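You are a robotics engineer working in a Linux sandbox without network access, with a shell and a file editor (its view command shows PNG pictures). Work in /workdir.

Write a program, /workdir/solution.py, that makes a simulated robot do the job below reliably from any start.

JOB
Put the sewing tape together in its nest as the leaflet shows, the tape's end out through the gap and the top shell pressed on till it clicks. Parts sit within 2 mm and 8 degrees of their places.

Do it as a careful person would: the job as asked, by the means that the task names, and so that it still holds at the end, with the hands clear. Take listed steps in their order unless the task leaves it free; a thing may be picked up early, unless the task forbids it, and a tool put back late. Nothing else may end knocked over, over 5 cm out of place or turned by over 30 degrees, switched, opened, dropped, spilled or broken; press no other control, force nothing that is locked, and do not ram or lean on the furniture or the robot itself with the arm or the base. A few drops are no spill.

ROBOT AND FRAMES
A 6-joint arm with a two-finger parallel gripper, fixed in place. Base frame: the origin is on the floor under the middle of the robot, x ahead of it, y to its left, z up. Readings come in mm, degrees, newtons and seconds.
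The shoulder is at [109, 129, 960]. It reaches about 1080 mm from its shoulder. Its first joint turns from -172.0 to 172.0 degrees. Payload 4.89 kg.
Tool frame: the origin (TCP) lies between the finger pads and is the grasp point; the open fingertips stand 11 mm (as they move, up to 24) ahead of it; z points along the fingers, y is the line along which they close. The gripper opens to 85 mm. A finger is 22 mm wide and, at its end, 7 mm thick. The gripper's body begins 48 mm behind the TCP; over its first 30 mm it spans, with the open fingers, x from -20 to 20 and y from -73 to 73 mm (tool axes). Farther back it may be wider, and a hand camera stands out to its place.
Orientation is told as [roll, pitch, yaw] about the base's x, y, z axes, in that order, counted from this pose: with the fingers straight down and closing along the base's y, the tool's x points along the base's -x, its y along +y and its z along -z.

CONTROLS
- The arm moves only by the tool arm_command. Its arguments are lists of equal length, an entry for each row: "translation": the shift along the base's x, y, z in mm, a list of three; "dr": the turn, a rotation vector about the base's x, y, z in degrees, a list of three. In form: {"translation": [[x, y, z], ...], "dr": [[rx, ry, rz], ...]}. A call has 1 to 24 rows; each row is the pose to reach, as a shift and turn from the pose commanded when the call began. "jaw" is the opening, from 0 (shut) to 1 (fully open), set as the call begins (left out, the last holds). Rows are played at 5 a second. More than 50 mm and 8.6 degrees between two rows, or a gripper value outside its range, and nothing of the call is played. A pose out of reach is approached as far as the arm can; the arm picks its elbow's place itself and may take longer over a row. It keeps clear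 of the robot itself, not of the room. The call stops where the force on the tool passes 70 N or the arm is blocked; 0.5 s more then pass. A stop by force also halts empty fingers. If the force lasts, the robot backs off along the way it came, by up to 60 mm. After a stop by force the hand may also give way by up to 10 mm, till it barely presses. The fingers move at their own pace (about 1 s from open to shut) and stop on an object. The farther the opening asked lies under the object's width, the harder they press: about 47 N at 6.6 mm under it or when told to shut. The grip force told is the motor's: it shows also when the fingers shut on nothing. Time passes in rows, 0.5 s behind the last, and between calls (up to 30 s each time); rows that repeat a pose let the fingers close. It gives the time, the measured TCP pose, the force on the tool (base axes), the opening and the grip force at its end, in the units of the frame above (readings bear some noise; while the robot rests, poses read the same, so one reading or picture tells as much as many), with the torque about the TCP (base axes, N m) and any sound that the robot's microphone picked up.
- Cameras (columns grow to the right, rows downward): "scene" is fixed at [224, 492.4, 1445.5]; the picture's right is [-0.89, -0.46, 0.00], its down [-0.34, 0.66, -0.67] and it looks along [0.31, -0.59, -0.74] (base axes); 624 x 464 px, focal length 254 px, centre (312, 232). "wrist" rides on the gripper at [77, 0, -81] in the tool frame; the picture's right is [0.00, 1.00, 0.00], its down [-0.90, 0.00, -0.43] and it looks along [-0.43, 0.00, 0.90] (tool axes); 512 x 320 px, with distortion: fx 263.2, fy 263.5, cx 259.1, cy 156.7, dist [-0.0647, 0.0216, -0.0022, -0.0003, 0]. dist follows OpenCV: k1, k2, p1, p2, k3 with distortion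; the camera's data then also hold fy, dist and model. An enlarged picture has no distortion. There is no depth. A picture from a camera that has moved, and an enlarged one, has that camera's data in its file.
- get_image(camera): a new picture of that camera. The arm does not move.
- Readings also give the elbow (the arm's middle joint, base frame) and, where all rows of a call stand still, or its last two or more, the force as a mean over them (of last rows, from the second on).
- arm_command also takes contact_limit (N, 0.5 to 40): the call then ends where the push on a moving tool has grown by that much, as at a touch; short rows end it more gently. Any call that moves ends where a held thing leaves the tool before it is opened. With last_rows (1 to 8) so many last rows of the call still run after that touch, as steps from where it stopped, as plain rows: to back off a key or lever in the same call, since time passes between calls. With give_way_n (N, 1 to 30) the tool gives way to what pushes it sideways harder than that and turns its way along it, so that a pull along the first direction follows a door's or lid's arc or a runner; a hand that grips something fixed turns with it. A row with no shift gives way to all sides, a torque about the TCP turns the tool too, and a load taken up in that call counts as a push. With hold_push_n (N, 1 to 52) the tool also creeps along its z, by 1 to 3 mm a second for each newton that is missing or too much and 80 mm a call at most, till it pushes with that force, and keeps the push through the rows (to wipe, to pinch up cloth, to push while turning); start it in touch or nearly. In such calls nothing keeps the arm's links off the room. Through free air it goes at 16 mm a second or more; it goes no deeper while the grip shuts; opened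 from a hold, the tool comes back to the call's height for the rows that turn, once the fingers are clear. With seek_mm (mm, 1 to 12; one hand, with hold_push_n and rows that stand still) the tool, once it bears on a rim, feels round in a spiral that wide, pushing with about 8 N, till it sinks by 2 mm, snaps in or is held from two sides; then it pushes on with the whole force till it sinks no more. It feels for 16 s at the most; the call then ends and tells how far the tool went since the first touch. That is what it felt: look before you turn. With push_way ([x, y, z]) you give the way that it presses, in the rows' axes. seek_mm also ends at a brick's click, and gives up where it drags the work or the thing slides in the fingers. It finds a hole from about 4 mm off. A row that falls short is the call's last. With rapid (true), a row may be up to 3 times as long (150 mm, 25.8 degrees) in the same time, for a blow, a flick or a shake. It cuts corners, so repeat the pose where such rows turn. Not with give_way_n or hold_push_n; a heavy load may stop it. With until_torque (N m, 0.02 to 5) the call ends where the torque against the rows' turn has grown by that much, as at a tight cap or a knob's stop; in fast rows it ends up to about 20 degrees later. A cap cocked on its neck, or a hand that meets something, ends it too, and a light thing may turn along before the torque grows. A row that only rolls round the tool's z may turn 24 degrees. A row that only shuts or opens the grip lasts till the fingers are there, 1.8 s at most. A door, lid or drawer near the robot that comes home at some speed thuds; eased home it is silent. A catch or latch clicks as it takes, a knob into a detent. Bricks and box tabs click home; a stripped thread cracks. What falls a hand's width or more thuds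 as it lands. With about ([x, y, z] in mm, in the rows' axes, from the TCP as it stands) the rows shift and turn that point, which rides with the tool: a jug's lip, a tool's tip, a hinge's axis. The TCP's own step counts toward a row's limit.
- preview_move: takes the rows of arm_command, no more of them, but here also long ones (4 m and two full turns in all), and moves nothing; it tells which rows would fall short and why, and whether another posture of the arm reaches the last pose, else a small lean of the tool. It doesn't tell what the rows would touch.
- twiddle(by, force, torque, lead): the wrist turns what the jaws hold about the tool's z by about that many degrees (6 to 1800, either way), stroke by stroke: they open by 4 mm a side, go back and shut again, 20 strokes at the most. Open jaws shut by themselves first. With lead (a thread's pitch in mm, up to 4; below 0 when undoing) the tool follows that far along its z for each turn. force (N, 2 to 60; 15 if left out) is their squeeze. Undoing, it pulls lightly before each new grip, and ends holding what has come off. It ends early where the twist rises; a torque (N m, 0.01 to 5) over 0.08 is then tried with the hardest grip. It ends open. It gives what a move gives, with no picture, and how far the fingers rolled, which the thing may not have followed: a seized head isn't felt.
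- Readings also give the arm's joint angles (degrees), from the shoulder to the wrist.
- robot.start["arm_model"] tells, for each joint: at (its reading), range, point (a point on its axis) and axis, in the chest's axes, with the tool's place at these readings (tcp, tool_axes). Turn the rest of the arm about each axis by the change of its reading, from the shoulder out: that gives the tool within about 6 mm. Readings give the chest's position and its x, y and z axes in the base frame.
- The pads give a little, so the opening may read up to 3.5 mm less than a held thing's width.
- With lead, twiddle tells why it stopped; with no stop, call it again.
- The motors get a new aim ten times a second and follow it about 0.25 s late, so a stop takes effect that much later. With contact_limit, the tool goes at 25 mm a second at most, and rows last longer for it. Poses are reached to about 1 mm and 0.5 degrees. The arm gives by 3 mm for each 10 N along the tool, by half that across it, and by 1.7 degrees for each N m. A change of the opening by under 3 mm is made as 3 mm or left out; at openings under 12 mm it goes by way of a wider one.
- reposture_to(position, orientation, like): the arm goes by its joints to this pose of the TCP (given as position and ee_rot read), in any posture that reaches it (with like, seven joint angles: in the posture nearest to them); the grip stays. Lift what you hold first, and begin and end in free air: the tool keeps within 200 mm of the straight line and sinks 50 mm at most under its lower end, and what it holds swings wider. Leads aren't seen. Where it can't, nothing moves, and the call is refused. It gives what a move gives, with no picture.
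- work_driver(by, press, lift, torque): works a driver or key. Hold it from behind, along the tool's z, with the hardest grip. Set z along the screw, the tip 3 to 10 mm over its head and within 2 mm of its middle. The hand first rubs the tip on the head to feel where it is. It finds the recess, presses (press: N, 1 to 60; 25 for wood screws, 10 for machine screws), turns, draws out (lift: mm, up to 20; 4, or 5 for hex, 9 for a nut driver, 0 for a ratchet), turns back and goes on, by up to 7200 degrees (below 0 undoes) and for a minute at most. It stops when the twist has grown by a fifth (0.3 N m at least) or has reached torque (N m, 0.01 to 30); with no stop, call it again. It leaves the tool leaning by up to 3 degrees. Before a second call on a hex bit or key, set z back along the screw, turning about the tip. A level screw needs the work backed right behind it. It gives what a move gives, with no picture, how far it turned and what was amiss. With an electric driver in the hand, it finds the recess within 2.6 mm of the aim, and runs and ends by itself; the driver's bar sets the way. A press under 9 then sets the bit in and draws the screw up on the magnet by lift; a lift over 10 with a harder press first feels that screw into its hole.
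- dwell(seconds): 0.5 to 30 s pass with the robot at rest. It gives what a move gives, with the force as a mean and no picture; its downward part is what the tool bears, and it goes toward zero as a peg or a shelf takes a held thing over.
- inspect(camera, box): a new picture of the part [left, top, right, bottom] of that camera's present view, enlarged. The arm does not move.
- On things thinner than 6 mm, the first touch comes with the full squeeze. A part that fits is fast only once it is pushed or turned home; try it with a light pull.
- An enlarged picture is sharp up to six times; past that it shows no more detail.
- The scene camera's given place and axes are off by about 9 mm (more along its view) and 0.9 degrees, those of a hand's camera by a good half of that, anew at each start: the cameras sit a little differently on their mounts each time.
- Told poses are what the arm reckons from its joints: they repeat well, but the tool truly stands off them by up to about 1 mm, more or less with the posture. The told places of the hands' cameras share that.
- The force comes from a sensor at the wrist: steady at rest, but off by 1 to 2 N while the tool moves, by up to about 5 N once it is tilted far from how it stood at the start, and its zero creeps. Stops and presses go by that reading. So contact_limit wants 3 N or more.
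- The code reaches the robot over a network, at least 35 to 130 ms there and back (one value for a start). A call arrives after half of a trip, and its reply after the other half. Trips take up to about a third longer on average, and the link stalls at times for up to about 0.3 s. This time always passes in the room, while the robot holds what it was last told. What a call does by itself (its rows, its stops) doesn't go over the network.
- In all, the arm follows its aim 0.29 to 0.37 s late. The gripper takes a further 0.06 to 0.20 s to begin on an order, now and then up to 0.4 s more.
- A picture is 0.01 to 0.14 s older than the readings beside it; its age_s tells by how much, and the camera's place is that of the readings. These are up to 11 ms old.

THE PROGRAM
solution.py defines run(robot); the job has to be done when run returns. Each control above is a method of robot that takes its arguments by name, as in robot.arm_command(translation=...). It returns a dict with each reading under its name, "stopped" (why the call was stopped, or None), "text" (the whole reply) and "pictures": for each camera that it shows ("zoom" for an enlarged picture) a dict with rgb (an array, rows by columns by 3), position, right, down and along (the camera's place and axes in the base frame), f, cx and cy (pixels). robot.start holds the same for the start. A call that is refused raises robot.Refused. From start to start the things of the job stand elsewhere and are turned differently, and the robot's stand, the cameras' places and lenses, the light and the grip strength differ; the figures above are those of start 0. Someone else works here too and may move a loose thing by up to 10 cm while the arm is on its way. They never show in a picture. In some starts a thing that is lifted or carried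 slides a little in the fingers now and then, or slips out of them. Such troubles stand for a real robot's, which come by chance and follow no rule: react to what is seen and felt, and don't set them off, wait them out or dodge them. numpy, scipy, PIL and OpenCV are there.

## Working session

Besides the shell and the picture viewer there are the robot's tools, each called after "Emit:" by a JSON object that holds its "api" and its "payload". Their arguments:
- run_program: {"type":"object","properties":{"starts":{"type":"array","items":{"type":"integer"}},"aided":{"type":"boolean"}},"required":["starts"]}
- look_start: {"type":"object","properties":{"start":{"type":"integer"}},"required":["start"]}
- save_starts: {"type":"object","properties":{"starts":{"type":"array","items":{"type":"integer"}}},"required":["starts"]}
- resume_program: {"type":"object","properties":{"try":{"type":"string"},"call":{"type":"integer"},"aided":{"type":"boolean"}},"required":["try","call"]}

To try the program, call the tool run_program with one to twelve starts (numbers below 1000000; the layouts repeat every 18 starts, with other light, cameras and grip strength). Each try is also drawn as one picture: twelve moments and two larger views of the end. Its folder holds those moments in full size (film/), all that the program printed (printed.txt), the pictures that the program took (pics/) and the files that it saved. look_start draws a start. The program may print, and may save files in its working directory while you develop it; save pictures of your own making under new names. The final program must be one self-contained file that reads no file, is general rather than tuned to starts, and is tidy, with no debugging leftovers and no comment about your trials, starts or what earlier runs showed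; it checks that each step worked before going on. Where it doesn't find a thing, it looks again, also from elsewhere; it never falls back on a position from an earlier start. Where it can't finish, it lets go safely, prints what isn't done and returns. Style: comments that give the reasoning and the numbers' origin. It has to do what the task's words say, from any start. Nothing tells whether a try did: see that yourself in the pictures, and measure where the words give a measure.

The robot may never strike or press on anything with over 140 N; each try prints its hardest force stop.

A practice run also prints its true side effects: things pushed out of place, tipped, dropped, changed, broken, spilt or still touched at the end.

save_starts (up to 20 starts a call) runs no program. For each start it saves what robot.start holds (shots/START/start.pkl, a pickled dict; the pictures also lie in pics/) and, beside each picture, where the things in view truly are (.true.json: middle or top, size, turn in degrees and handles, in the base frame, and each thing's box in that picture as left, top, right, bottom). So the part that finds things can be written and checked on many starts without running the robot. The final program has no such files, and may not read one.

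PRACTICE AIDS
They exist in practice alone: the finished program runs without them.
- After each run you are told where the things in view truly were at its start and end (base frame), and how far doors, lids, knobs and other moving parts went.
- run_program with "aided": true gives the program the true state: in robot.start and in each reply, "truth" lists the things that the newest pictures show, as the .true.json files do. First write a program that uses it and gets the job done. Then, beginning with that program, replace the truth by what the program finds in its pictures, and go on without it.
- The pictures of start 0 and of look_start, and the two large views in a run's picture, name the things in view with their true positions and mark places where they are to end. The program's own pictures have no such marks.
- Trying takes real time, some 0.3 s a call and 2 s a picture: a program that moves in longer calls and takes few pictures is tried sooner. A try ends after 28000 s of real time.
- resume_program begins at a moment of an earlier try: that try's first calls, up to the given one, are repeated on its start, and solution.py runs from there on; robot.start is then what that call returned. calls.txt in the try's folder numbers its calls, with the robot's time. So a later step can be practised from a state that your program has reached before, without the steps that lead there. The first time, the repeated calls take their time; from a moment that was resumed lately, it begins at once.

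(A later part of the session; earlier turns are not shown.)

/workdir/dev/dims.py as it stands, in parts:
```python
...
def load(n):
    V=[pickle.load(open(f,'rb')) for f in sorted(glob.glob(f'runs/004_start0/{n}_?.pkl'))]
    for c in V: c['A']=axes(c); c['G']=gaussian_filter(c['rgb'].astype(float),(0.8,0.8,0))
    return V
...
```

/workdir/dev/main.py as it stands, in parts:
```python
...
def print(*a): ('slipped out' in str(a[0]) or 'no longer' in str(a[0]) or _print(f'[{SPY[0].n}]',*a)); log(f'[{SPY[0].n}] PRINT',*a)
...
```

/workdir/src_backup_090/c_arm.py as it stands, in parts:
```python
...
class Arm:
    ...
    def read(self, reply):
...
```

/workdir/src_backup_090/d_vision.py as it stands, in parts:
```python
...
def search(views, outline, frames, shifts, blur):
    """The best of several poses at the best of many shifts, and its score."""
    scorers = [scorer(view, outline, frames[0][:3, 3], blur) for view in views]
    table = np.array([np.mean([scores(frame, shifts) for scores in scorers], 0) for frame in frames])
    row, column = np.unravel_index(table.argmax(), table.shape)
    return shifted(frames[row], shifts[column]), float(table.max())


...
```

Emit:
{"api": "run_program", "payload": {"starts": [218,219,220,221,222,223,224,225,226,227,228,229]}}

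```text
start 218: the program ran to its end; ended at 585 s after 309 calls; force stops 0; side effects: none; picture: runs/100_start218/film.png
truly, at the start (base frame, mm): lower tape shell middle [758.0, 8.0, 740.0], turned 180.0 degrees; spring drum middle [767.0, 256.0, 734.0], turned 30.0 degrees; tape spool middle [598.0, 229.0, 737.0], turned -109.0 degrees; brake ring middle [906.0, 253.0, 751.0], turned 11.0 degrees; top tape shell middle [590.0, 85.0, 738.0], turned 176.0 degrees; door lever middle [239.0, 672.0, 1021.0], turned to -0.0 degrees (shut 0.0, open 40.0); light switch rocker middle [600.0, 633.0, 1193.0], turned to 7.0 degrees (shut -7.0, open 7.0); sewing tape leaflet middle [809.0, 437.0, 863.0], turned -9.0 degrees
truly, at the end (base frame, mm): lower tape shell middle [761.0, 174.0, 752.0], turned 0.0 degrees; tape spool middle [761.0, 162.0, 751.0], turned 0.0 degrees; rewind button middle [761.0, 169.0, 765.0], turned 137.0 degrees; top tape shell middle [761.0, 170.0, 757.0], turned 0.0 degrees; small parts board middle [887.0, 221.0, 741.0], turned 11.0 degrees; sewing tape leaflet middle [809.0, 437.0, 863.0], turned -9.0 degrees; press ram middle [1177.0, 227.0, 797.0], turned 0.0 degrees
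truly, parts that move: door lever turns from 0 (shut) to 40 (open) degrees: -0 at the start, -0 to -0 on the way, -0 at the end; light switch rocker turns from -7 (shut) to 7 (open) degrees: 7 at the start, 7 to 7 on the way, 7 at the end
The sewing tape is put together and its top shell is pressed home.

start 219: the program ran to its end; ended at 652 s after 343 calls; force stops 0; side effects: none; picture: runs/100_start219/film.png
truly, at the start (base frame, mm): lower tape shell middle [469.0, 361.0, 740.0], turned -141.0 degrees; spring drum middle [650.0, 370.0, 734.0], turned 165.0 degrees; tape spool middle [507.0, 188.0, 737.0], turned 16.0 degrees; brake ring middle [836.0, 273.0, 751.0], turned -14.0 degrees; button spring middle [549.0, 355.0, 733.0], turned -61.0 degrees; rewind button middle [675.0, 345.0, 735.0], turned 53.0 degrees; top tape shell middle [649.0, 148.0, 738.0], turned 135.0 degrees; small parts board middle [805.0, 251.0, 741.0], turned -14.0 degrees
truly, at the end (base frame, mm): lower tape shell middle [660.0, 274.0, 752.0], turned 1.0 degrees; tape spool middle [659.0, 263.0, 751.0], turned 0.0 degrees; rewind button middle [660.0, 270.0, 765.0], turned 80.0 degrees; top tape shell middle [660.0, 270.0, 757.0], turned 1.0 degrees; small parts board middle [805.0, 251.0, 741.0], turned -14.0 degrees; sewing tape leaflet middle [605.0, 533.0, 863.0], turned -4.0 degrees; press ram middle [1077.0, 327.0, 797.0], turned 0.0 degrees; eyelet die middle [1077.0, 265.0, 754.0], turned 0.0 degrees
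The sewing tape is put together and its top shell is pressed home.

start 220: the program ran to its end; ended at 800 s after 429 calls; force stops 0; side effects: none; picture: runs/100_start220/film.png
truly, at the start (base frame, mm): lower tape shell middle [862.0, 87.0, 740.0], turned 132.0 degrees; spring drum middle [635.0, 157.0, 734.0], turned 165.0 degrees; tape spool middle [622.0, 270.0, 737.0], turned 116.0 degrees; brake ring middle [1067.0, 232.0, 751.0], turned 21.0 degrees; rewind button middle [735.0, 49.0, 735.0], turned 177.0 degrees; top tape shell middle [726.0, 314.0, 738.0], turned -68.0 degrees; door lever middle [339.0, 722.0, 1021.0], turned to -0.0 degrees (shut 0.0, open 40.0); door middle [50.0, 722.0, 999.0], turned to 0.0 degrees (shut 0.0, open 100.0); light switch rocker middle [700.0, 683.0, 1193.0], turned to 7.0 degrees (shut -7.0, open 7.0)
truly, at the end (base frame, mm): lower tape shell middle [861.0, 223.0, 752.0], turned 0.0 degrees; tape spool middle [861.0, 212.0, 751.0], turned 0.0 degrees; rewind button middle [861.0, 219.0, 765.0], turned -123.0 degrees; top tape shell middle [861.0, 220.0, 757.0], turned 0.0 degrees; small parts board middle [1054.0, 196.0, 741.0], turned 21.0 degrees; sewing tape leaflet middle [841.0, 501.0, 863.0], turned -10.0 degrees; press ram middle [1277.0, 276.0, 797.0], turned 0.0 degrees; eyelet die middle [1277.0, 214.0, 754.0], turned 0.0 degrees
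truly, parts that move: door lever turns from 0 (shut) to 40 (open) degrees: -0 at the start, -0 to -0 on the way, -0 at the end; door turns from 0 (shut) to 100 (open) degrees: 0 at the start, 0 to 0 on the way, 0 at the end; light switch rocker turns from -7 (shut) to 7 (open) degrees: 7 at the start, 7 to 7 on the way, 7 at the end
the spring drum slipped out of the fingers; trying again
the brake ring slipped out of the fingers; trying again
the brake ring slipped out of the fingers; trying again
the button spring slipped out of the fingers; trying again
The sewing tape is put together and its top shell is pressed home.

start 221: the program ran to its end; ended at 1057 s after 620 calls; force stops 0; side effects: none; picture: runs/100_start221/film.png
truly, at the start (base frame, mm): lower tape shell middle [574.0, 227.0, 740.0], turned 167.0 degrees; spring drum middle [465.0, 251.0, 734.0], turned -37.0 degrees; tape spool middle [694.0, 166.0, 737.0], turned 67.0 degrees; brake ring middle [883.0, 322.0, 751.0], turned 0.0 degrees; rewind button middle [771.0, 222.0, 735.0], turned -108.0 degrees; top tape shell middle [477.0, 414.0, 738.0], turned -143.0 degrees; sewing tape leaflet middle [658.0, 584.0, 863.0], turned 3.0 degrees
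truly, at the end (base frame, mm): lower tape shell middle [661.0, 324.0, 752.0], turned 2.0 degrees; tape spool middle [661.0, 312.0, 751.0], turned 0.0 degrees; rewind button middle [661.0, 320.0, 765.0], turned -46.0 degrees; top tape shell middle [661.0, 320.0, 757.0], turned -1.0 degrees; small parts board middle [858.0, 294.0, 741.0], turned 0.0 degrees; sewing tape leaflet middle [658.0, 584.0, 863.0], turned 3.0 degrees; press ram middle [1077.0, 377.0, 797.0], turned 0.0 degrees; eyelet die middle [1077.0, 315.0, 754.0], turned 0.0 degrees
the spring drum slipped out of the fingers; trying again
the spring drum slipped out of the fingers; trying again
the top shell slipped out of the fingers; trying again
The sewing tape is put together and its top shell is pressed home.

start 222: the program ran to its end; ended at 802 s after 446 calls; force stops 0; side effects: none; picture: runs/100_start222/film.png
truly, at the start (base frame, mm): lower tape shell middle [573.0, 120.0, 740.0], turned 97.0 degrees; spring drum middle [593.0, 322.0, 734.0], turned 99.0 degrees; tape spool middle [574.0, 256.0, 737.0], turned 116.0 degrees; brake ring middle [974.0, 332.0, 751.0], turned -12.0 degrees; rewind button middle [869.0, 172.0, 735.0], turned 26.0 degrees; top tape shell middle [762.0, 183.0, 738.0], turned -102.0 degrees
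truly, at the end (base frame, mm): lower tape shell middle [760.0, 274.0, 752.0], turned -1.0 degrees; tape spool middle [760.0, 263.0, 751.0], turned 0.0 degrees; rewind button middle [760.0, 270.0, 765.0], turned -22.0 degrees; top tape shell middle [760.0, 270.0, 757.0], turned 0.0 degrees; small parts board middle [944.0, 309.0, 741.0], turned -12.0 degrees; sewing tape leaflet middle [730.0, 535.0, 863.0], turned -10.0 degrees; press ram middle [1177.0, 327.0, 797.0], turned 0.0 degrees
the fingers did not close on the brake ring; trying again
the top shell has slid in the fingers; trying again
The sewing tape is put together and its top shell is pressed home.

start 223: the program ran to its end; ended at 676 s after 374 calls; force stops 0; side effects: none; picture: runs/100_start223/film.png
truly, at the start (base frame, mm): lower tape shell middle [757.0, 64.0, 740.0], turned 128.0 degrees; tape spool middle [660.0, 116.0, 737.0], turned -41.0 degrees; brake ring middle [992.0, 186.0, 751.0], turned 27.0 degrees; button spring middle [796.0, 312.0, 733.0], turned -55.0 degrees; rewind button middle [843.0, 111.0, 747.0], turned -83.0 degrees; top tape shell middle [851.0, 78.0, 738.0], turned -46.0 degrees
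truly, at the end (base frame, mm): lower tape shell middle [810.0, 224.0, 752.0], turned 0.0 degrees; tape spool middle [811.0, 212.0, 751.0], turned 1.0 degrees; rewind button middle [811.0, 220.0, 765.0], turned -132.0 degrees; top tape shell middle [810.0, 220.0, 757.0], turned -1.0 degrees; small parts board middle [982.0, 150.0, 741.0], turned 27.0 degrees; sewing tape leaflet middle [773.0, 469.0, 863.0], turned 6.0 degrees; press ram middle [1227.0, 277.0, 797.0], turned 0.0 degrees
The sewing tape is put together and its top shell is pressed home.

start 224: the program ran to its end; ended at 540 s after 301 calls; force stops 0; side effects: none; picture: runs/100_start224/film.png
truly, at the start (base frame, mm): lower tape shell middle [773.0, 77.0, 740.0], turned -114.0 degrees; spring drum middle [770.0, 307.0, 734.0], turned 178.0 degrees; tape spool middle [581.0, 176.0, 737.0], turned -68.0 degrees; rewind button middle [851.0, 122.0, 735.0], turned 138.0 degrees; top tape shell middle [710.0, 267.0, 738.0], turned -6.0 degrees; sewing tape leaflet middle [817.0, 492.0, 863.0], turned 11.0 degrees
truly, at the end (base frame, mm): lower tape shell middle [810.0, 223.0, 752.0], turned 1.0 degrees; tape spool middle [810.0, 211.0, 751.0], turned -2.0 degrees; rewind button middle [811.0, 219.0, 765.0], turned -177.0 degrees; top tape shell middle [810.0, 219.0, 757.0], turned 0.0 degrees; small parts board middle [947.0, 163.0, 741.0], turned 0.0 degrees; sewing tape leaflet middle [817.0, 492.0, 863.0], turned 11.0 degrees; press ram middle [1227.0, 277.0, 797.0], turned 0.0 degrees
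The sewing tape is put together and its top shell is pressed home.

start 225: the program ran to its end; ended at 823 s after 486 calls; force stops 0; side effects: none; picture: runs/100_start225/film.png
truly, at the start (base frame, mm): lower tape shell middle [806.0, 97.0, 740.0], turned -140.0 degrees; tape spool middle [759.0, 325.0, 737.0], turned 175.0 degrees; brake ring middle [967.0, 306.0, 751.0], turned 18.0 degrees; button spring middle [517.0, 224.0, 733.0], turned -71.0 degrees; rewind button middle [700.0, 345.0, 748.0], turned 62.0 degrees; top tape shell middle [678.0, 335.0, 738.0], turned 24.0 degrees
truly, at the end (base frame, mm): lower tape shell middle [760.0, 224.0, 752.0], turned 1.0 degrees; tape spool middle [760.0, 213.0, 751.0], turned 0.0 degrees; rewind button middle [760.0, 220.0, 765.0], turned 64.0 degrees; top tape shell middle [760.0, 220.0, 757.0], turned 0.0 degrees; small parts board middle [952.0, 272.0, 741.0], turned 18.0 degrees; sewing tape leaflet middle [721.0, 500.0, 863.0], turned 5.0 degrees; press ram middle [1177.0, 277.0, 797.0], turned 0.0 degrees
The sewing tape is put together and its top shell is pressed home.

start 226: the program ran to its end; ended at 596 s after 325 calls; force stops 0; side effects: none; picture: runs/100_start226/film.png
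truly, at the start (base frame, mm): lower tape shell middle [618.0, 8.0, 740.0], turned 141.0 degrees; spring drum middle [708.0, 11.0, 734.0], turned -84.0 degrees; tape spool middle [692.0, 105.0, 737.0], turned -24.0 degrees; rewind button middle [969.0, 47.0, 735.0], turned -162.0 degrees; top tape shell middle [714.0, 211.0, 738.0], turned -176.0 degrees
truly, at the end (base frame, mm): lower tape shell middle [810.0, 124.0, 752.0], turned 0.0 degrees; tape spool middle [811.0, 112.0, 751.0], turned 1.0 degrees; rewind button middle [811.0, 120.0, 765.0], turned -117.0 degrees; top tape shell middle [810.0, 120.0, 757.0], turned 0.0 degrees; small parts board middle [977.0, 157.0, 741.0], turned 10.0 degrees; sewing tape leaflet middle [898.0, 403.0, 863.0], turned -4.0 degrees; press ram middle [1227.0, 177.0, 797.0], turned 0.0 degrees
truly, parts that move: door lever turns from 0 (shut) to 40 (open) degrees: -0 at the start, -0 to -0 on the way, -0 at the end; light switch rocker turns from -7 (shut) to 7 (open) degrees: 7 at the start, 7 to 7 on the way, 7 at the end
the top shell has slid in the fingers; trying again
The sewing tape is put together and its top shell is pressed home.

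start 227: the program ran to its end; ended at 563 s after 306 calls; force stops 0; side effects: none; picture: runs/100_start227/film.png
truly, at the start (base frame, mm): lower tape shell middle [488.0, 75.0, 740.0], turned -164.0 degrees; tape spool middle [633.0, 132.0, 737.0], turned 28.0 degrees; brake ring middle [939.0, 57.0, 751.0], turned -4.0 degrees; rewind button middle [842.0, 190.0, 735.0], turned 70.0 degrees; top tape shell middle [650.0, -4.0, 738.0], turned -62.0 degrees
truly, at the end (base frame, mm): lower tape shell middle [761.0, 124.0, 752.0], turned 0.0 degrees; tape spool middle [761.0, 112.0, 751.0], turned -1.0 degrees; rewind button middle [761.0, 120.0, 765.0], turned 130.0 degrees; top tape shell middle [761.0, 120.0, 757.0], turned 0.0 degrees; small parts board middle [912.0, 31.0, 741.0], turned -4.0 degrees; sewing tape leaflet middle [689.0, 393.0, 863.0], turned -7.0 degrees; press ram middle [1177.0, 177.0, 797.0], turned 0.0 degrees
truly, parts that move: door lever turns from 0 (shut) to 40 (open) degrees: -0 at the start, -0 to -0 on the way, -0 at the end; light switch rocker turns from -7 (shut) to 7 (open) degrees: 7 at the start, 7 to 7 on the way, 7 at the end
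The sewing tape is put together and its top shell is pressed home.

start 228: the program ran to its end; ended at 569 s after 302 calls; force stops 0; side effects: none; picture: runs/100_start228/film.png
truly, at the start (base frame, mm): lower tape shell middle [940.0, 103.0, 740.0], turned 0.0 degrees; spring drum middle [647.0, 93.0, 734.0], turned 87.0 degrees; tape spool middle [616.0, 230.0, 737.0], turned -90.0 degrees; brake ring middle [1019.0, 248.0, 751.0], turned 8.0 degrees; top tape shell middle [716.0, 76.0, 738.0], turned -159.0 degrees; door lever middle [289.0, 672.0, 1021.0], turned to -0.0 degrees (shut 0.0, open 40.0); light switch rocker middle [650.0, 633.0, 1193.0], turned to 7.0 degrees (shut -7.0, open 7.0); sewing tape leaflet middle [772.0, 456.0, 863.0], turned 3.0 degrees
truly, at the end (base frame, mm): lower tape shell middle [811.0, 173.0, 752.0], turned 0.0 degrees; tape spool middle [811.0, 162.0, 751.0], turned 1.0 degrees; rewind button middle [810.0, 170.0, 765.0], turned -133.0 degrees; top tape shell middle [811.0, 170.0, 757.0], turned 0.0 degrees; small parts board middle [998.0, 217.0, 741.0], turned 8.0 degrees; sewing tape leaflet middle [772.0, 456.0, 863.0], turned 3.0 degrees; press ram middle [1227.0, 227.0, 797.0], turned 0.0 degrees; eyelet die middle [1227.0, 165.0, 754.0], turned 0.0 degrees
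truly, parts that move: door lever turns from 0 (shut) to 40 (open) degrees: -0 at the start, -0 to -0 on the way, -0 at the end; light switch rocker turns from -7 (shut) to 7 (open) degrees: 7 at the start, 7 to 7 on the way, 7 at the end
The sewing tape is put together and its top shell is pressed home.

start 229: the program ran to its end; ended at 951 s after 526 calls; force stops 0; side effects: none; picture: runs/100_start229/film.png
truly, at the start (base frame, mm): lower tape shell middle [687.0, 371.0, 740.0], turned 32.0 degrees; spring drum middle [813.0, 102.0, 734.0], turned 86.0 degrees; tape spool middle [458.0, 270.0, 737.0], turned -2.0 degrees; brake ring middle [872.0, 335.0, 751.0], turned -35.0 degrees; button spring middle [613.0, 255.0, 745.0], turned 147.0 degrees; rewind button middle [740.0, 158.0, 747.0], turned -96.0 degrees; top tape shell middle [755.0, 170.0, 738.0], turned -56.0 degrees
truly, at the end (base frame, mm): lower tape shell middle [660.0, 274.0, 752.0], turned 0.0 degrees; tape spool middle [660.0, 263.0, 751.0], turned -3.0 degrees; rewind button middle [661.0, 271.0, 765.0], turned 98.0 degrees; top tape shell middle [660.0, 270.0, 757.0], turned -1.0 degrees; small parts board middle [835.0, 326.0, 741.0], turned -35.0 degrees; sewing tape leaflet middle [667.0, 549.0, 863.0], turned -7.0 degrees; press ram middle [1077.0, 327.0, 797.0], turned 0.0 degrees; eyelet die middle [1077.0, 265.0, 754.0], turned 0.0 degrees
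The sewing tape is put together and its top shell is pressed home.
```

View /workdir/runs/100_start220/film.png

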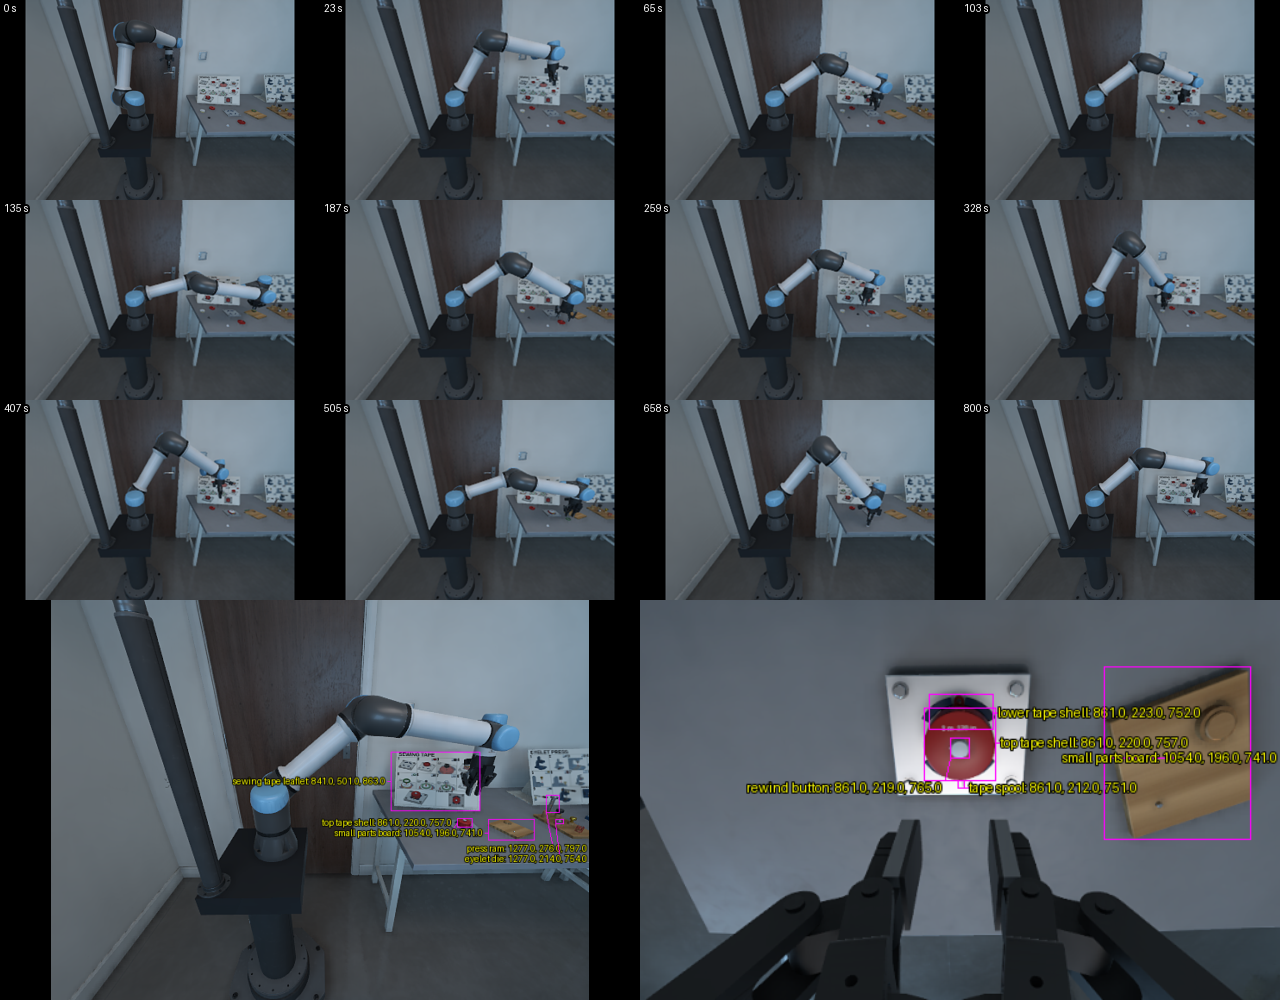

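View /workdir/runs/100_start221/film.png

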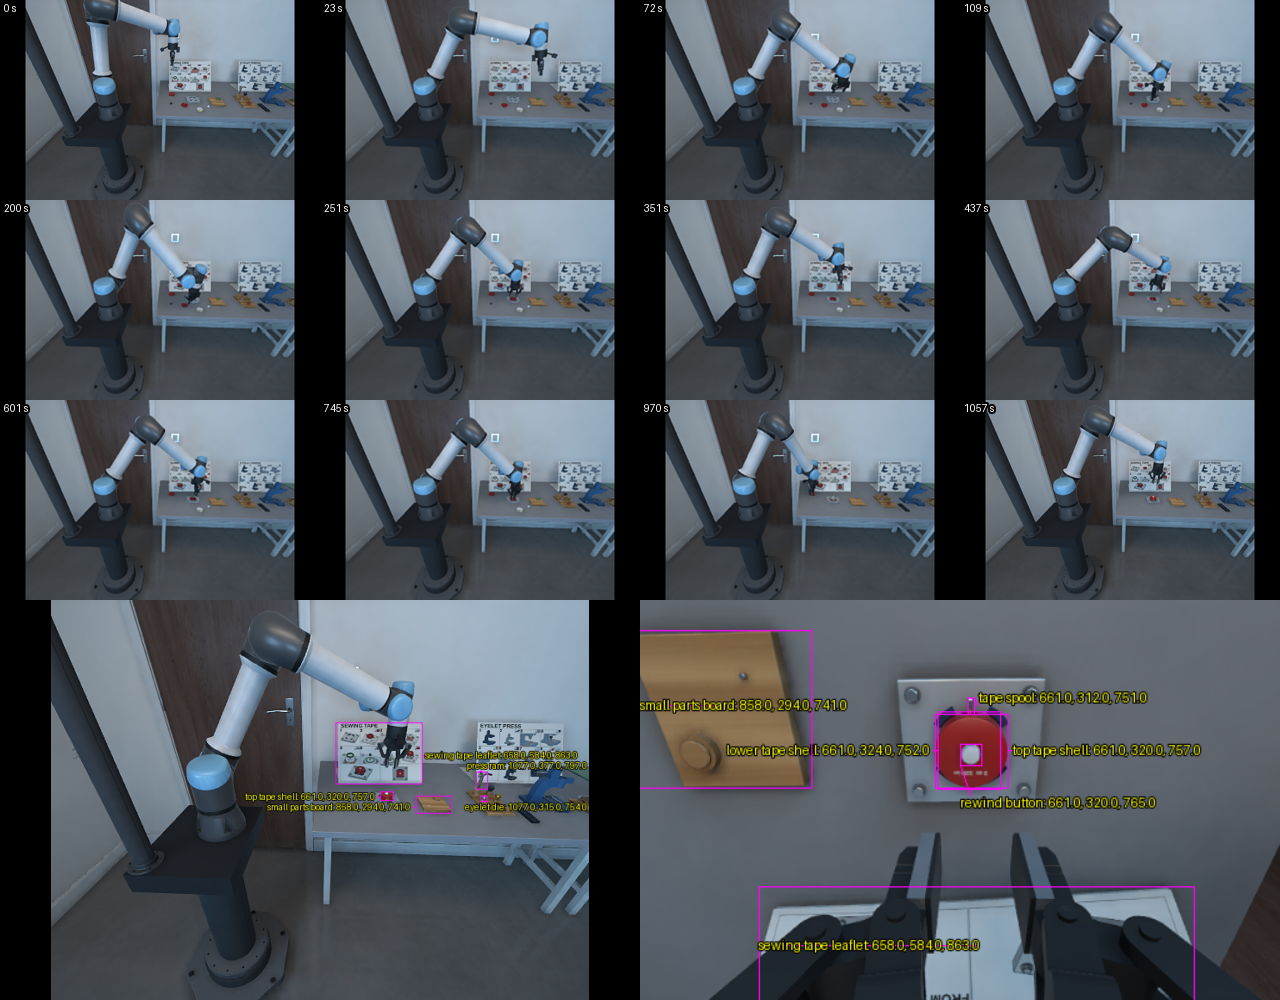

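Emit:
{"api": "run_program", "payload": {"starts": [230,231,232,233,234,235,236,237,238,239,240,241]}}

```text
start 230: the program ran to its end; ended at 543 s after 312 calls; force stops 0; side effects: none; picture: runs/101_start230/film.png
truly, at the start (base frame, mm): lower tape shell middle [701.0, 27.0, 740.0], turned 111.0 degrees; spring drum middle [569.0, 122.0, 734.0], turned -97.0 degrees; tape spool middle [587.0, 259.0, 737.0], turned -9.0 degrees; brake ring middle [919.0, 185.0, 751.0], turned 11.0 degrees; rewind button middle [568.0, 6.0, 735.0], turned 97.0 degrees; top tape shell middle [669.0, 274.0, 738.0], turned 23.0 degrees; sewing tape leaflet middle [684.0, 431.0, 863.0], turned -1.0 degrees
truly, at the end (base frame, mm): lower tape shell middle [711.0, 174.0, 752.0], turned 0.0 degrees; tape spool middle [711.0, 163.0, 751.0], turned 0.0 degrees; rewind button middle [711.0, 170.0, 765.0], turned 161.0 degrees; top tape shell middle [711.0, 170.0, 757.0], turned 0.0 degrees; small parts board middle [900.0, 152.0, 741.0], turned 11.0 degrees; sewing tape leaflet middle [684.0, 431.0, 863.0], turned -1.0 degrees; press ram middle [1127.0, 227.0, 797.0], turned 0.0 degrees; eyelet die middle [1127.0, 165.0, 754.0], turned 0.0 degrees
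the spring drum slipped out of the fingers; trying again
The sewing tape is put together and its top shell is pressed home.

start 231: the program ran to its end; ended at 634 s after 372 calls; force stops 0; side effects: none; picture: runs/101_start231/film.png
truly, at the start (base frame, mm): lower tape shell middle [666.0, 141.0, 740.0], turned 127.0 degrees; spring drum middle [927.0, 335.0, 734.0], turned 58.0 degrees; tape spool middle [555.0, 168.0, 737.0], turned 122.0 degrees; brake ring middle [850.0, 287.0, 751.0], turned 9.0 degrees; button spring middle [771.0, 138.0, 733.0], turned 75.0 degrees; rewind button middle [871.0, 371.0, 735.0], turned -161.0 degrees; top tape shell middle [439.0, 274.0, 738.0], turned 3.0 degrees
truly, at the end (base frame, mm): lower tape shell middle [660.0, 274.0, 752.0], turned 0.0 degrees; tape spool middle [660.0, 263.0, 751.0], turned -1.0 degrees; rewind button middle [660.0, 270.0, 765.0], turned -115.0 degrees; top tape shell middle [660.0, 270.0, 757.0], turned 0.0 degrees; small parts board middle [829.0, 256.0, 741.0], turned 9.0 degrees; sewing tape leaflet middle [751.0, 513.0, 863.0], turned -5.0 degrees; press ram middle [1077.0, 327.0, 797.0], turned 0.0 degrees
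the lower shell is no longer where it was; trying again
the button spring slipped out of the fingers; trying again
The sewing tape is put together and its top shell is pressed home.

start 232: the program ran to its end; ended at 1114 s after 636 calls; force stops 0; side effects: none; picture: runs/101_start232/film.png
truly, at the start (base frame, mm): lower tape shell middle [595.0, 101.0, 740.0], turned -142.0 degrees; spring drum middle [703.0, 361.0, 734.0], turned -151.0 degrees; tape spool middle [493.0, 263.0, 737.0], turned 160.0 degrees; brake ring middle [894.0, 264.0, 751.0], turned -4.0 degrees; rewind button middle [791.0, 360.0, 735.0], turned 169.0 degrees; top tape shell middle [687.0, 140.0, 738.0], turned -8.0 degrees; sewing tape leaflet middle [689.0, 538.0, 863.0], turned 8.0 degrees; light switch rocker middle [550.0, 733.0, 1193.0], turned to 7.0 degrees (shut -7.0, open 7.0)
truly, at the end (base frame, mm): lower tape shell middle [711.0, 274.0, 752.0], turned 0.0 degrees; tape spool middle [711.0, 262.0, 751.0], turned -2.0 degrees; rewind button middle [711.0, 270.0, 765.0], turned 4.0 degrees; top tape shell middle [711.0, 270.0, 757.0], turned 0.0 degrees; small parts board middle [867.0, 238.0, 741.0], turned -4.0 degrees; sewing tape leaflet middle [689.0, 538.0, 863.0], turned 8.0 degrees; press ram middle [1127.0, 327.0, 797.0], turned 0.0 degrees
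truly, parts that move: light switch rocker turns from -7 (shut) to 7 (open) degrees: 7 at the start, 7 to 7 on the way, 7 at the end
the brake ring slipped out of the fingers; trying again
the fingers did not close on the rewind button; trying again
the fingers did not close on the rewind button; trying again
the fingers did not close on the rewind button; trying again
the fingers did not close on the rewind button; trying again
the rewind button could not be gripped where it lay; trying again
The sewing tape is put together and its top shell is pressed home.

start 233: the program ran to its end; ended at 522 s after 302 calls; force stops 0; side effects: none; picture: runs/101_start233/film.png
truly, at the start (base frame, mm): lower tape shell middle [646.0, 11.0, 740.0], turned -172.0 degrees; tape spool middle [792.0, 10.0, 737.0], turned 156.0 degrees; brake ring middle [918.0, 157.0, 751.0], turned -15.0 degrees; top tape shell middle [576.0, 180.0, 738.0], turned -138.0 degrees
truly, at the end (base frame, mm): lower tape shell middle [710.0, 124.0, 752.0], turned 0.0 degrees; tape spool middle [710.0, 113.0, 751.0], turned 0.0 degrees; rewind button middle [710.0, 120.0, 765.0], turned 139.0 degrees; top tape shell middle [710.0, 120.0, 757.0], turned 0.0 degrees; small parts board middle [887.0, 137.0, 741.0], turned -15.0 degrees; sewing tape leaflet middle [661.0, 408.0, 863.0], turned 9.0 degrees; press ram middle [1127.0, 177.0, 797.0], turned 0.0 degrees
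truly, parts that move: light switch rocker turns from -7 (shut) to 7 (open) degrees: 7 at the start, 7 to 7 on the way, 7 at the end; door lever turns from 0 (shut) to 40 (open) degrees: -0 at the start, -0 to -0 on the way, -0 at the end
The sewing tape is put together and its top shell is pressed home.

start 234: the program ran to its end; ended at 595 s after 339 calls; force stops 0; side effects: none; picture: runs/101_start234/film.png
truly, at the start (base frame, mm): lower tape shell middle [594.0, 137.0, 740.0], turned 180.0 degrees; spring drum middle [544.0, 367.0, 734.0], turned 76.0 degrees; tape spool middle [491.0, 222.0, 737.0], turned -20.0 degrees; brake ring middle [853.0, 294.0, 751.0], turned -5.0 degrees; button spring middle [714.0, 306.0, 745.0], turned -110.0 degrees; rewind button middle [726.0, 98.0, 735.0], turned 55.0 degrees; top tape shell middle [488.0, 117.0, 738.0], turned 122.0 degrees
truly, at the end (base frame, mm): lower tape shell middle [661.0, 274.0, 752.0], turned 0.0 degrees; tape spool middle [661.0, 262.0, 751.0], turned 0.0 degrees; rewind button middle [661.0, 270.0, 765.0], turned 51.0 degrees; top tape shell middle [661.0, 270.0, 757.0], turned 0.0 degrees; small parts board middle [825.0, 268.0, 741.0], turned -5.0 degrees; sewing tape leaflet middle [601.0, 536.0, 863.0], turned -4.0 degrees; press ram middle [1077.0, 327.0, 797.0], turned 0.0 degrees
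The sewing tape is put together and its top shell is pressed home.

start 235: the program ran to its end; ended at 902 s after 512 calls; force stops 0; side effects: none; picture: runs/101_start235/film.png
truly, at the start (base frame, mm): lower tape shell middle [660.0, 48.0, 740.0], turned -105.0 degrees; spring drum middle [610.0, 148.0, 734.0], turned 63.0 degrees; tape spool middle [525.0, 178.0, 737.0], turned -96.0 degrees; brake ring middle [897.0, 128.0, 751.0], turned 34.0 degrees; rewind button middle [515.0, 108.0, 735.0], turned 54.0 degrees; top tape shell middle [611.0, 285.0, 738.0], turned -80.0 degrees; sewing tape leaflet middle [767.0, 439.0, 863.0], turned 1.0 degrees
truly, at the end (base frame, mm): lower tape shell middle [711.0, 174.0, 752.0], turned 0.0 degrees; tape spool middle [710.0, 162.0, 751.0], turned 1.0 degrees; rewind button middle [711.0, 170.0, 765.0], turned -59.0 degrees; top tape shell middle [711.0, 170.0, 757.0], turned 0.0 degrees; small parts board middle [892.0, 90.0, 741.0], turned 34.0 degrees; sewing tape leaflet middle [767.0, 439.0, 863.0], turned 1.0 degrees; press ram middle [1127.0, 227.0, 797.0], turned 0.0 degrees
the top shell slipped out of the fingers; trying again
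The sewing tape is put together and its top shell is pressed home.

start 236: the program ran to its end; ended at 594 s after 328 calls; force stops 0; side effects: none; picture: runs/101_start236/film.png
truly, at the start (base frame, mm): lower tape shell middle [758.0, 9.0, 740.0], turned 180.0 degrees; spring drum middle [767.0, 257.0, 734.0], turned 31.0 degrees; tape spool middle [598.0, 229.0, 737.0], turned -109.0 degrees; brake ring middle [906.0, 253.0, 751.0], turned 11.0 degrees; top tape shell middle [590.0, 86.0, 738.0], turned 176.0 degrees
truly, at the end (base frame, mm): lower tape shell middle [760.0, 174.0, 752.0], turned 0.0 degrees; tape spool middle [759.0, 162.0, 751.0], turned 1.0 degrees; rewind button middle [759.0, 170.0, 765.0], turned 138.0 degrees; top tape shell middle [759.0, 170.0, 757.0], turned 1.0 degrees; small parts board middle [887.0, 221.0, 741.0], turned 11.0 degrees; sewing tape leaflet middle [808.0, 437.0, 863.0], turned -9.0 degrees; press ram middle [1177.0, 227.0, 797.0], turned 0.0 degrees
The sewing tape is put together and its top shell is pressed home.

start 237: the program ran to its end; ended at 619 s after 349 calls; force stops 0; side effects: none; picture: runs/101_start237/film.png
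truly, at the start (base frame, mm): lower tape shell middle [469.0, 361.0, 740.0], turned -141.0 degrees; spring drum middle [650.0, 370.0, 734.0], turned 165.0 degrees; tape spool middle [508.0, 187.0, 737.0], turned 16.0 degrees; rewind button middle [675.0, 344.0, 735.0], turned 53.0 degrees; top tape shell middle [649.0, 148.0, 738.0], turned 135.0 degrees; door lever middle [139.0, 772.0, 1021.0], turned to -0.0 degrees (shut 0.0, open 40.0); light switch rocker middle [500.0, 733.0, 1193.0], turned to 7.0 degrees (shut -7.0, open 7.0); door middle [-150.0, 772.0, 999.0], turned to 0.0 degrees (shut 0.0, open 100.0); sewing tape leaflet middle [606.0, 533.0, 863.0], turned -4.0 degrees
truly, at the end (base frame, mm): lower tape shell middle [660.0, 273.0, 752.0], turned 1.0 degrees; tape spool middle [660.0, 261.0, 751.0], turned 0.0 degrees; rewind button middle [661.0, 270.0, 765.0], turned -143.0 degrees; top tape shell middle [661.0, 270.0, 757.0], turned 1.0 degrees; small parts board middle [805.0, 251.0, 741.0], turned -14.0 degrees; sewing tape leaflet middle [606.0, 533.0, 863.0], turned -4.0 degrees; press ram middle [1077.0, 327.0, 797.0], turned 0.0 degrees
truly, parts that move: door lever turns from 0 (shut) to 40 (open) degrees: -0 at the start, -0 to -0 on the way, -0 at the end; light switch rocker turns from -7 (shut) to 7 (open) degrees: 7 at the start, 7 to 7 on the way, 7 at the end; door turns from 0 (shut) to 100 (open) degrees: 0 at the start, 0 to 0 on the way, 0 at the end
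The sewing tape is put together and its top shell is pressed home.

start 238: the program ran to its end; ended at 529 s after 307 calls; force stops 0; side effects: none; picture: runs/101_start238/film.png
truly, at the start (base frame, mm): lower tape shell middle [862.0, 87.0, 740.0], turned 132.0 degrees; spring drum middle [635.0, 157.0, 734.0], turned 165.0 degrees; tape spool middle [622.0, 271.0, 737.0], turned 116.0 degrees; rewind button middle [735.0, 49.0, 735.0], turned 177.0 degrees; top tape shell middle [726.0, 315.0, 738.0], turned -68.0 degrees
truly, at the end (base frame, mm): lower tape shell middle [861.0, 224.0, 752.0], turned 0.0 degrees; tape spool middle [861.0, 212.0, 751.0], turned 0.0 degrees; rewind button middle [861.0, 220.0, 765.0], turned -48.0 degrees; top tape shell middle [861.0, 220.0, 757.0], turned 0.0 degrees; small parts board middle [1054.0, 197.0, 741.0], turned 21.0 degrees; sewing tape leaflet middle [841.0, 502.0, 863.0], turned -10.0 degrees; press ram middle [1277.0, 277.0, 797.0], turned 0.0 degrees
The sewing tape is put together and its top shell is pressed home.

start 239: the program ran to its end; ended at 1040 s after 617 calls; force stops 0; side effects: none; picture: runs/101_start239/film.png
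truly, at the start (base frame, mm): lower tape shell middle [574.0, 227.0, 740.0], turned 167.0 degrees; spring drum middle [465.0, 251.0, 734.0], turned -37.0 degrees; tape spool middle [694.0, 166.0, 737.0], turned 67.0 degrees; brake ring middle [882.0, 323.0, 751.0], turned 0.0 degrees; button spring middle [714.0, 340.0, 745.0], turned -176.0 degrees; top tape shell middle [477.0, 414.0, 738.0], turned -143.0 degrees
truly, at the end (base frame, mm): lower tape shell middle [660.0, 324.0, 752.0], turned 0.0 degrees; tape spool middle [660.0, 312.0, 751.0], turned 0.0 degrees; rewind button middle [660.0, 321.0, 765.0], turned -168.0 degrees; top tape shell middle [660.0, 320.0, 757.0], turned -1.0 degrees; small parts board middle [857.0, 294.0, 741.0], turned 0.0 degrees; sewing tape leaflet middle [658.0, 584.0, 863.0], turned 3.0 degrees; press ram middle [1077.0, 377.0, 797.0], turned 0.0 degrees
the lower shell slipped out of the fingers; trying again
the lower shell slipped out of the fingers; trying again
the spring drum slipped out of the fingers; trying again
the button spring slipped out of the fingers; trying again
the top shell slipped out of the fingers; trying again
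The sewing tape is put together and its top shell is pressed home.

start 240: the program ran to its end; ended at 710 s after 412 calls; force stops 0; side effects: none; picture: runs/101_start240/film.png
truly, at the start (base frame, mm): lower tape shell middle [573.0, 120.0, 740.0], turned 97.0 degrees; spring drum middle [593.0, 321.0, 734.0], turned 99.0 degrees; tape spool middle [574.0, 256.0, 737.0], turned 116.0 degrees; top tape shell middle [762.0, 182.0, 738.0], turned -102.0 degrees; door lever middle [239.0, 772.0, 1021.0], turned to -0.0 degrees (shut 0.0, open 40.0)
truly, at the end (base frame, mm): lower tape shell middle [760.0, 274.0, 752.0], turned 1.0 degrees; tape spool middle [760.0, 263.0, 751.0], turned 1.0 degrees; rewind button middle [760.0, 270.0, 765.0], turned 45.0 degrees; top tape shell middle [760.0, 270.0, 757.0], turned 1.0 degrees; small parts board middle [944.0, 309.0, 741.0], turned -12.0 degrees; sewing tape leaflet middle [730.0, 535.0, 863.0], turned -10.0 degrees; press ram middle [1177.0, 327.0, 797.0], turned 0.0 degrees
truly, parts that move: door lever turns from 0 (shut) to 40 (open) degrees: -0 at the start, -0 to -0 on the way, -0 at the end
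the lower shell slipped out of the fingers; trying again
the brake ring slipped out of the fingers; trying again
the fingers did not close on the brake ring; trying again
The sewing tape is put together and its top shell is pressed home.

start 241: the program ran to its end; ended at 740 s after 445 calls; force stops 0; side effects: none; picture: runs/101_start241/film.png
truly, at the start (base frame, mm): lower tape shell middle [757.0, 64.0, 740.0], turned 128.0 degrees; tape spool middle [660.0, 116.0, 737.0], turned -41.0 degrees; top tape shell middle [851.0, 78.0, 738.0], turned -46.0 degrees; door lever middle [289.0, 722.0, 1021.0], turned to -0.0 degrees (shut 0.0, open 40.0); door middle [0.0, 722.0, 999.0], turned to 0.0 degrees (shut 0.0, open 100.0); light switch rocker middle [650.0, 683.0, 1193.0], turned to 7.0 degrees (shut -7.0, open 7.0)
truly, at the end (base frame, mm): lower tape shell middle [811.0, 224.0, 752.0], turned 0.0 degrees; tape spool middle [811.0, 212.0, 751.0], turned 0.0 degrees; rewind button middle [811.0, 220.0, 765.0], turned 10.0 degrees; top tape shell middle [811.0, 220.0, 757.0], turned 0.0 degrees; small parts board middle [982.0, 150.0, 741.0], turned 27.0 degrees; sewing tape leaflet middle [773.0, 469.0, 863.0], turned 6.0 degrees; press ram middle [1227.0, 277.0, 797.0], turned 0.0 degrees
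truly, parts that move: door lever turns from 0 (shut) to 40 (open) degrees: -0 at the start, -0 to -0 on the way, -0 at the end; door turns from 0 (shut) to 100 (open) degrees: 0 at the start, 0 to 0 on the way, 0 at the end; light switch rocker turns from -7 (shut) to 7 (open) degrees: 7 at the start, 7 to 7 on the way, 7 at the end
The sewing tape is put together and its top shell is pressed home.
```

```bash
cd /workdir && cat /tmp/w/tilepics.py && tail -22 runs/101_start241/calls.txt | cut -c1-200 && python3 - <<'E'
import glob,json
f=sorted(glob.glob('runs/101_start241/pics/*'))
print(len(f), f[-6:])
print(open([x for x in f if x.endswith('.json')][-1]).read()[:600])
E
```

```text
import sys,glob,re,cv2,numpy as np
run,a,b=sys.argv[1],int(sys.argv[2]),int(sys.argv[3])
W=int(sys.argv[4]) if len(sys.argv)>4 else 200
C=int(sys.argv[5]) if len(sys.argv)>5 else 8
out=sys.argv[6] if len(sys.argv)>6 else 'v1'
fs=sorted((int(re.search(r'(\d+)_zoom',f).group(1)),f) for f in glob.glob(f'/workdir/runs/{run}/pics/*_zoom.png'))
ims=[]
for n,f in fs:
    if a<=n<=b:
        im=cv2.resize(cv2.imread(f),(W,int(W*5/8)),interpolation=cv2.INTER_AREA).astype(float)
        im=np.clip(im*min(2,230/np.percentile(im,99.5)),0,255).astype(np.uint8)
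        cv2.putText(im,str(n),(2,12),cv2.FONT_HERSHEY_SIMPLEX,.45,(0,255,255),1)
        ims.append(im)
while len(ims)%C: ims.append(np.zeros_like(ims[0]))
cv2.imwrite(f'/workdir/pics/{out}.png',np.vstack([np.hstack(ims[i:i+C]) for i in range(0,len(ims),C)]))
print(len(ims))
424 703.6 s inspect
425 704.8 s arm_command
426 707.1 s arm_command
427 708.8 s arm_command
428 712.2 s arm_command
429 713.7 s arm_command
430 715.2 s arm_command
431 716.7 s arm_command
432 718.2 s arm_command
433 719.8 s arm_command
434 721.3 s arm_command
435 722.8 s arm_command
436 724.3 s arm_command
437 726.5 s arm_command
438 728.3 s arm_command
439 729.4 s arm_command
440 731.3 s arm_command
441 732.3 s dwell
442 732.4 s inspect
443 734.3 s arm_command
444 737.7 s arm_command
445 739.6 s arm_command
214 ['runs/101_start241/pics/469_zoom.json', 'runs/101_start241/pics/469_zoom.png', 'runs/101_start241/pics/472_zoom.json', 'runs/101_start241/pics/472_zoom.png', 'runs/101_start241/pics/491_zoom.json', 'runs/101_start241/pics/491_zoom.png']
{"position": [812.4, 219.9, 907.2], "right": [-0.5684, -0.8227, -0.0024], "down": [-0.7983, 0.5509, 0.2432], "along": [-0.1988, 0.1401, -0.9699], "f": 463.0, "cx": 261.5, "cy": 282.5, "age_s": 0.035}
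```

```bash
cd /workdir && cat > /tmp/w/stack_rows.py <<'E'
import sys,glob,re,json,cv2,numpy as np
def rows(runs,out):
    R=[]
    for run in runs:
        fs=sorted((int(re.search(r'(\d+)_zoom',f).group(1)),f) for f in glob.glob(f'runs/{run}/pics/*_zoom.png'))
        def hit(f):
            j=json.load(open(f[:-3]+'json'))
            d=np.array(j['along'])+np.array(j['right'])*(256-j['cx'])/j['f']+np.array(j['down'])*(160-j['cy'])/j['f']
            p=np.array(j['position']); d/=np.linalg.norm(d)
            return p+d*(755-p[2])/d[2],d,p,j
        c=hit(fs[-1][1])[0]
        ims=[]
        for n,f in fs:
            h,d,p,j=hit(f)
            if np.hypot(*(h-c)[:2])<9 and d[2]<-0.96 and p[2]<935:
                im=cv2.imread(f)
                s=j['f']/(p[2]-755); r=int(min(40*s,160))
                im=cv2.resize(im[160-r:160+r,256-r:256+r],(150,150),interpolation=cv2.INTER_AREA).astype(float)
                im=np.clip(im*min(2,235/np.percentile(im,99.5)),0,255).astype(np.uint8)
                cv2.putText(im,f'{run[-3:]}:{n}',(2,12),cv2.FONT_HERSHEY_SIMPLEX,.42,(0,255,255),1)
                ims.append(im)
        R.append(ims[-10:])
    m=max(map(len,R))
    cv2.imwrite(out,np.vstack([np.hstack(r+[np.zeros((150,150,3),np.uint8)]*(m-len(r))) for r in R]))
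rows([f'101_start{s}' for s in range(230,236)],'pics/check_a.png')
rows([f'101_start{s}' for s in range(236,242)],'pics/check_b.png')
rows([f'100_start{s}' for s in range(218,224)],'pics/check_c.png')
rows([f'100_start{s}' for s in range(224,230)],'pics/check_d.png')
E
python3 /tmp/w/stack_rows.py
```

```text
(no output)
```

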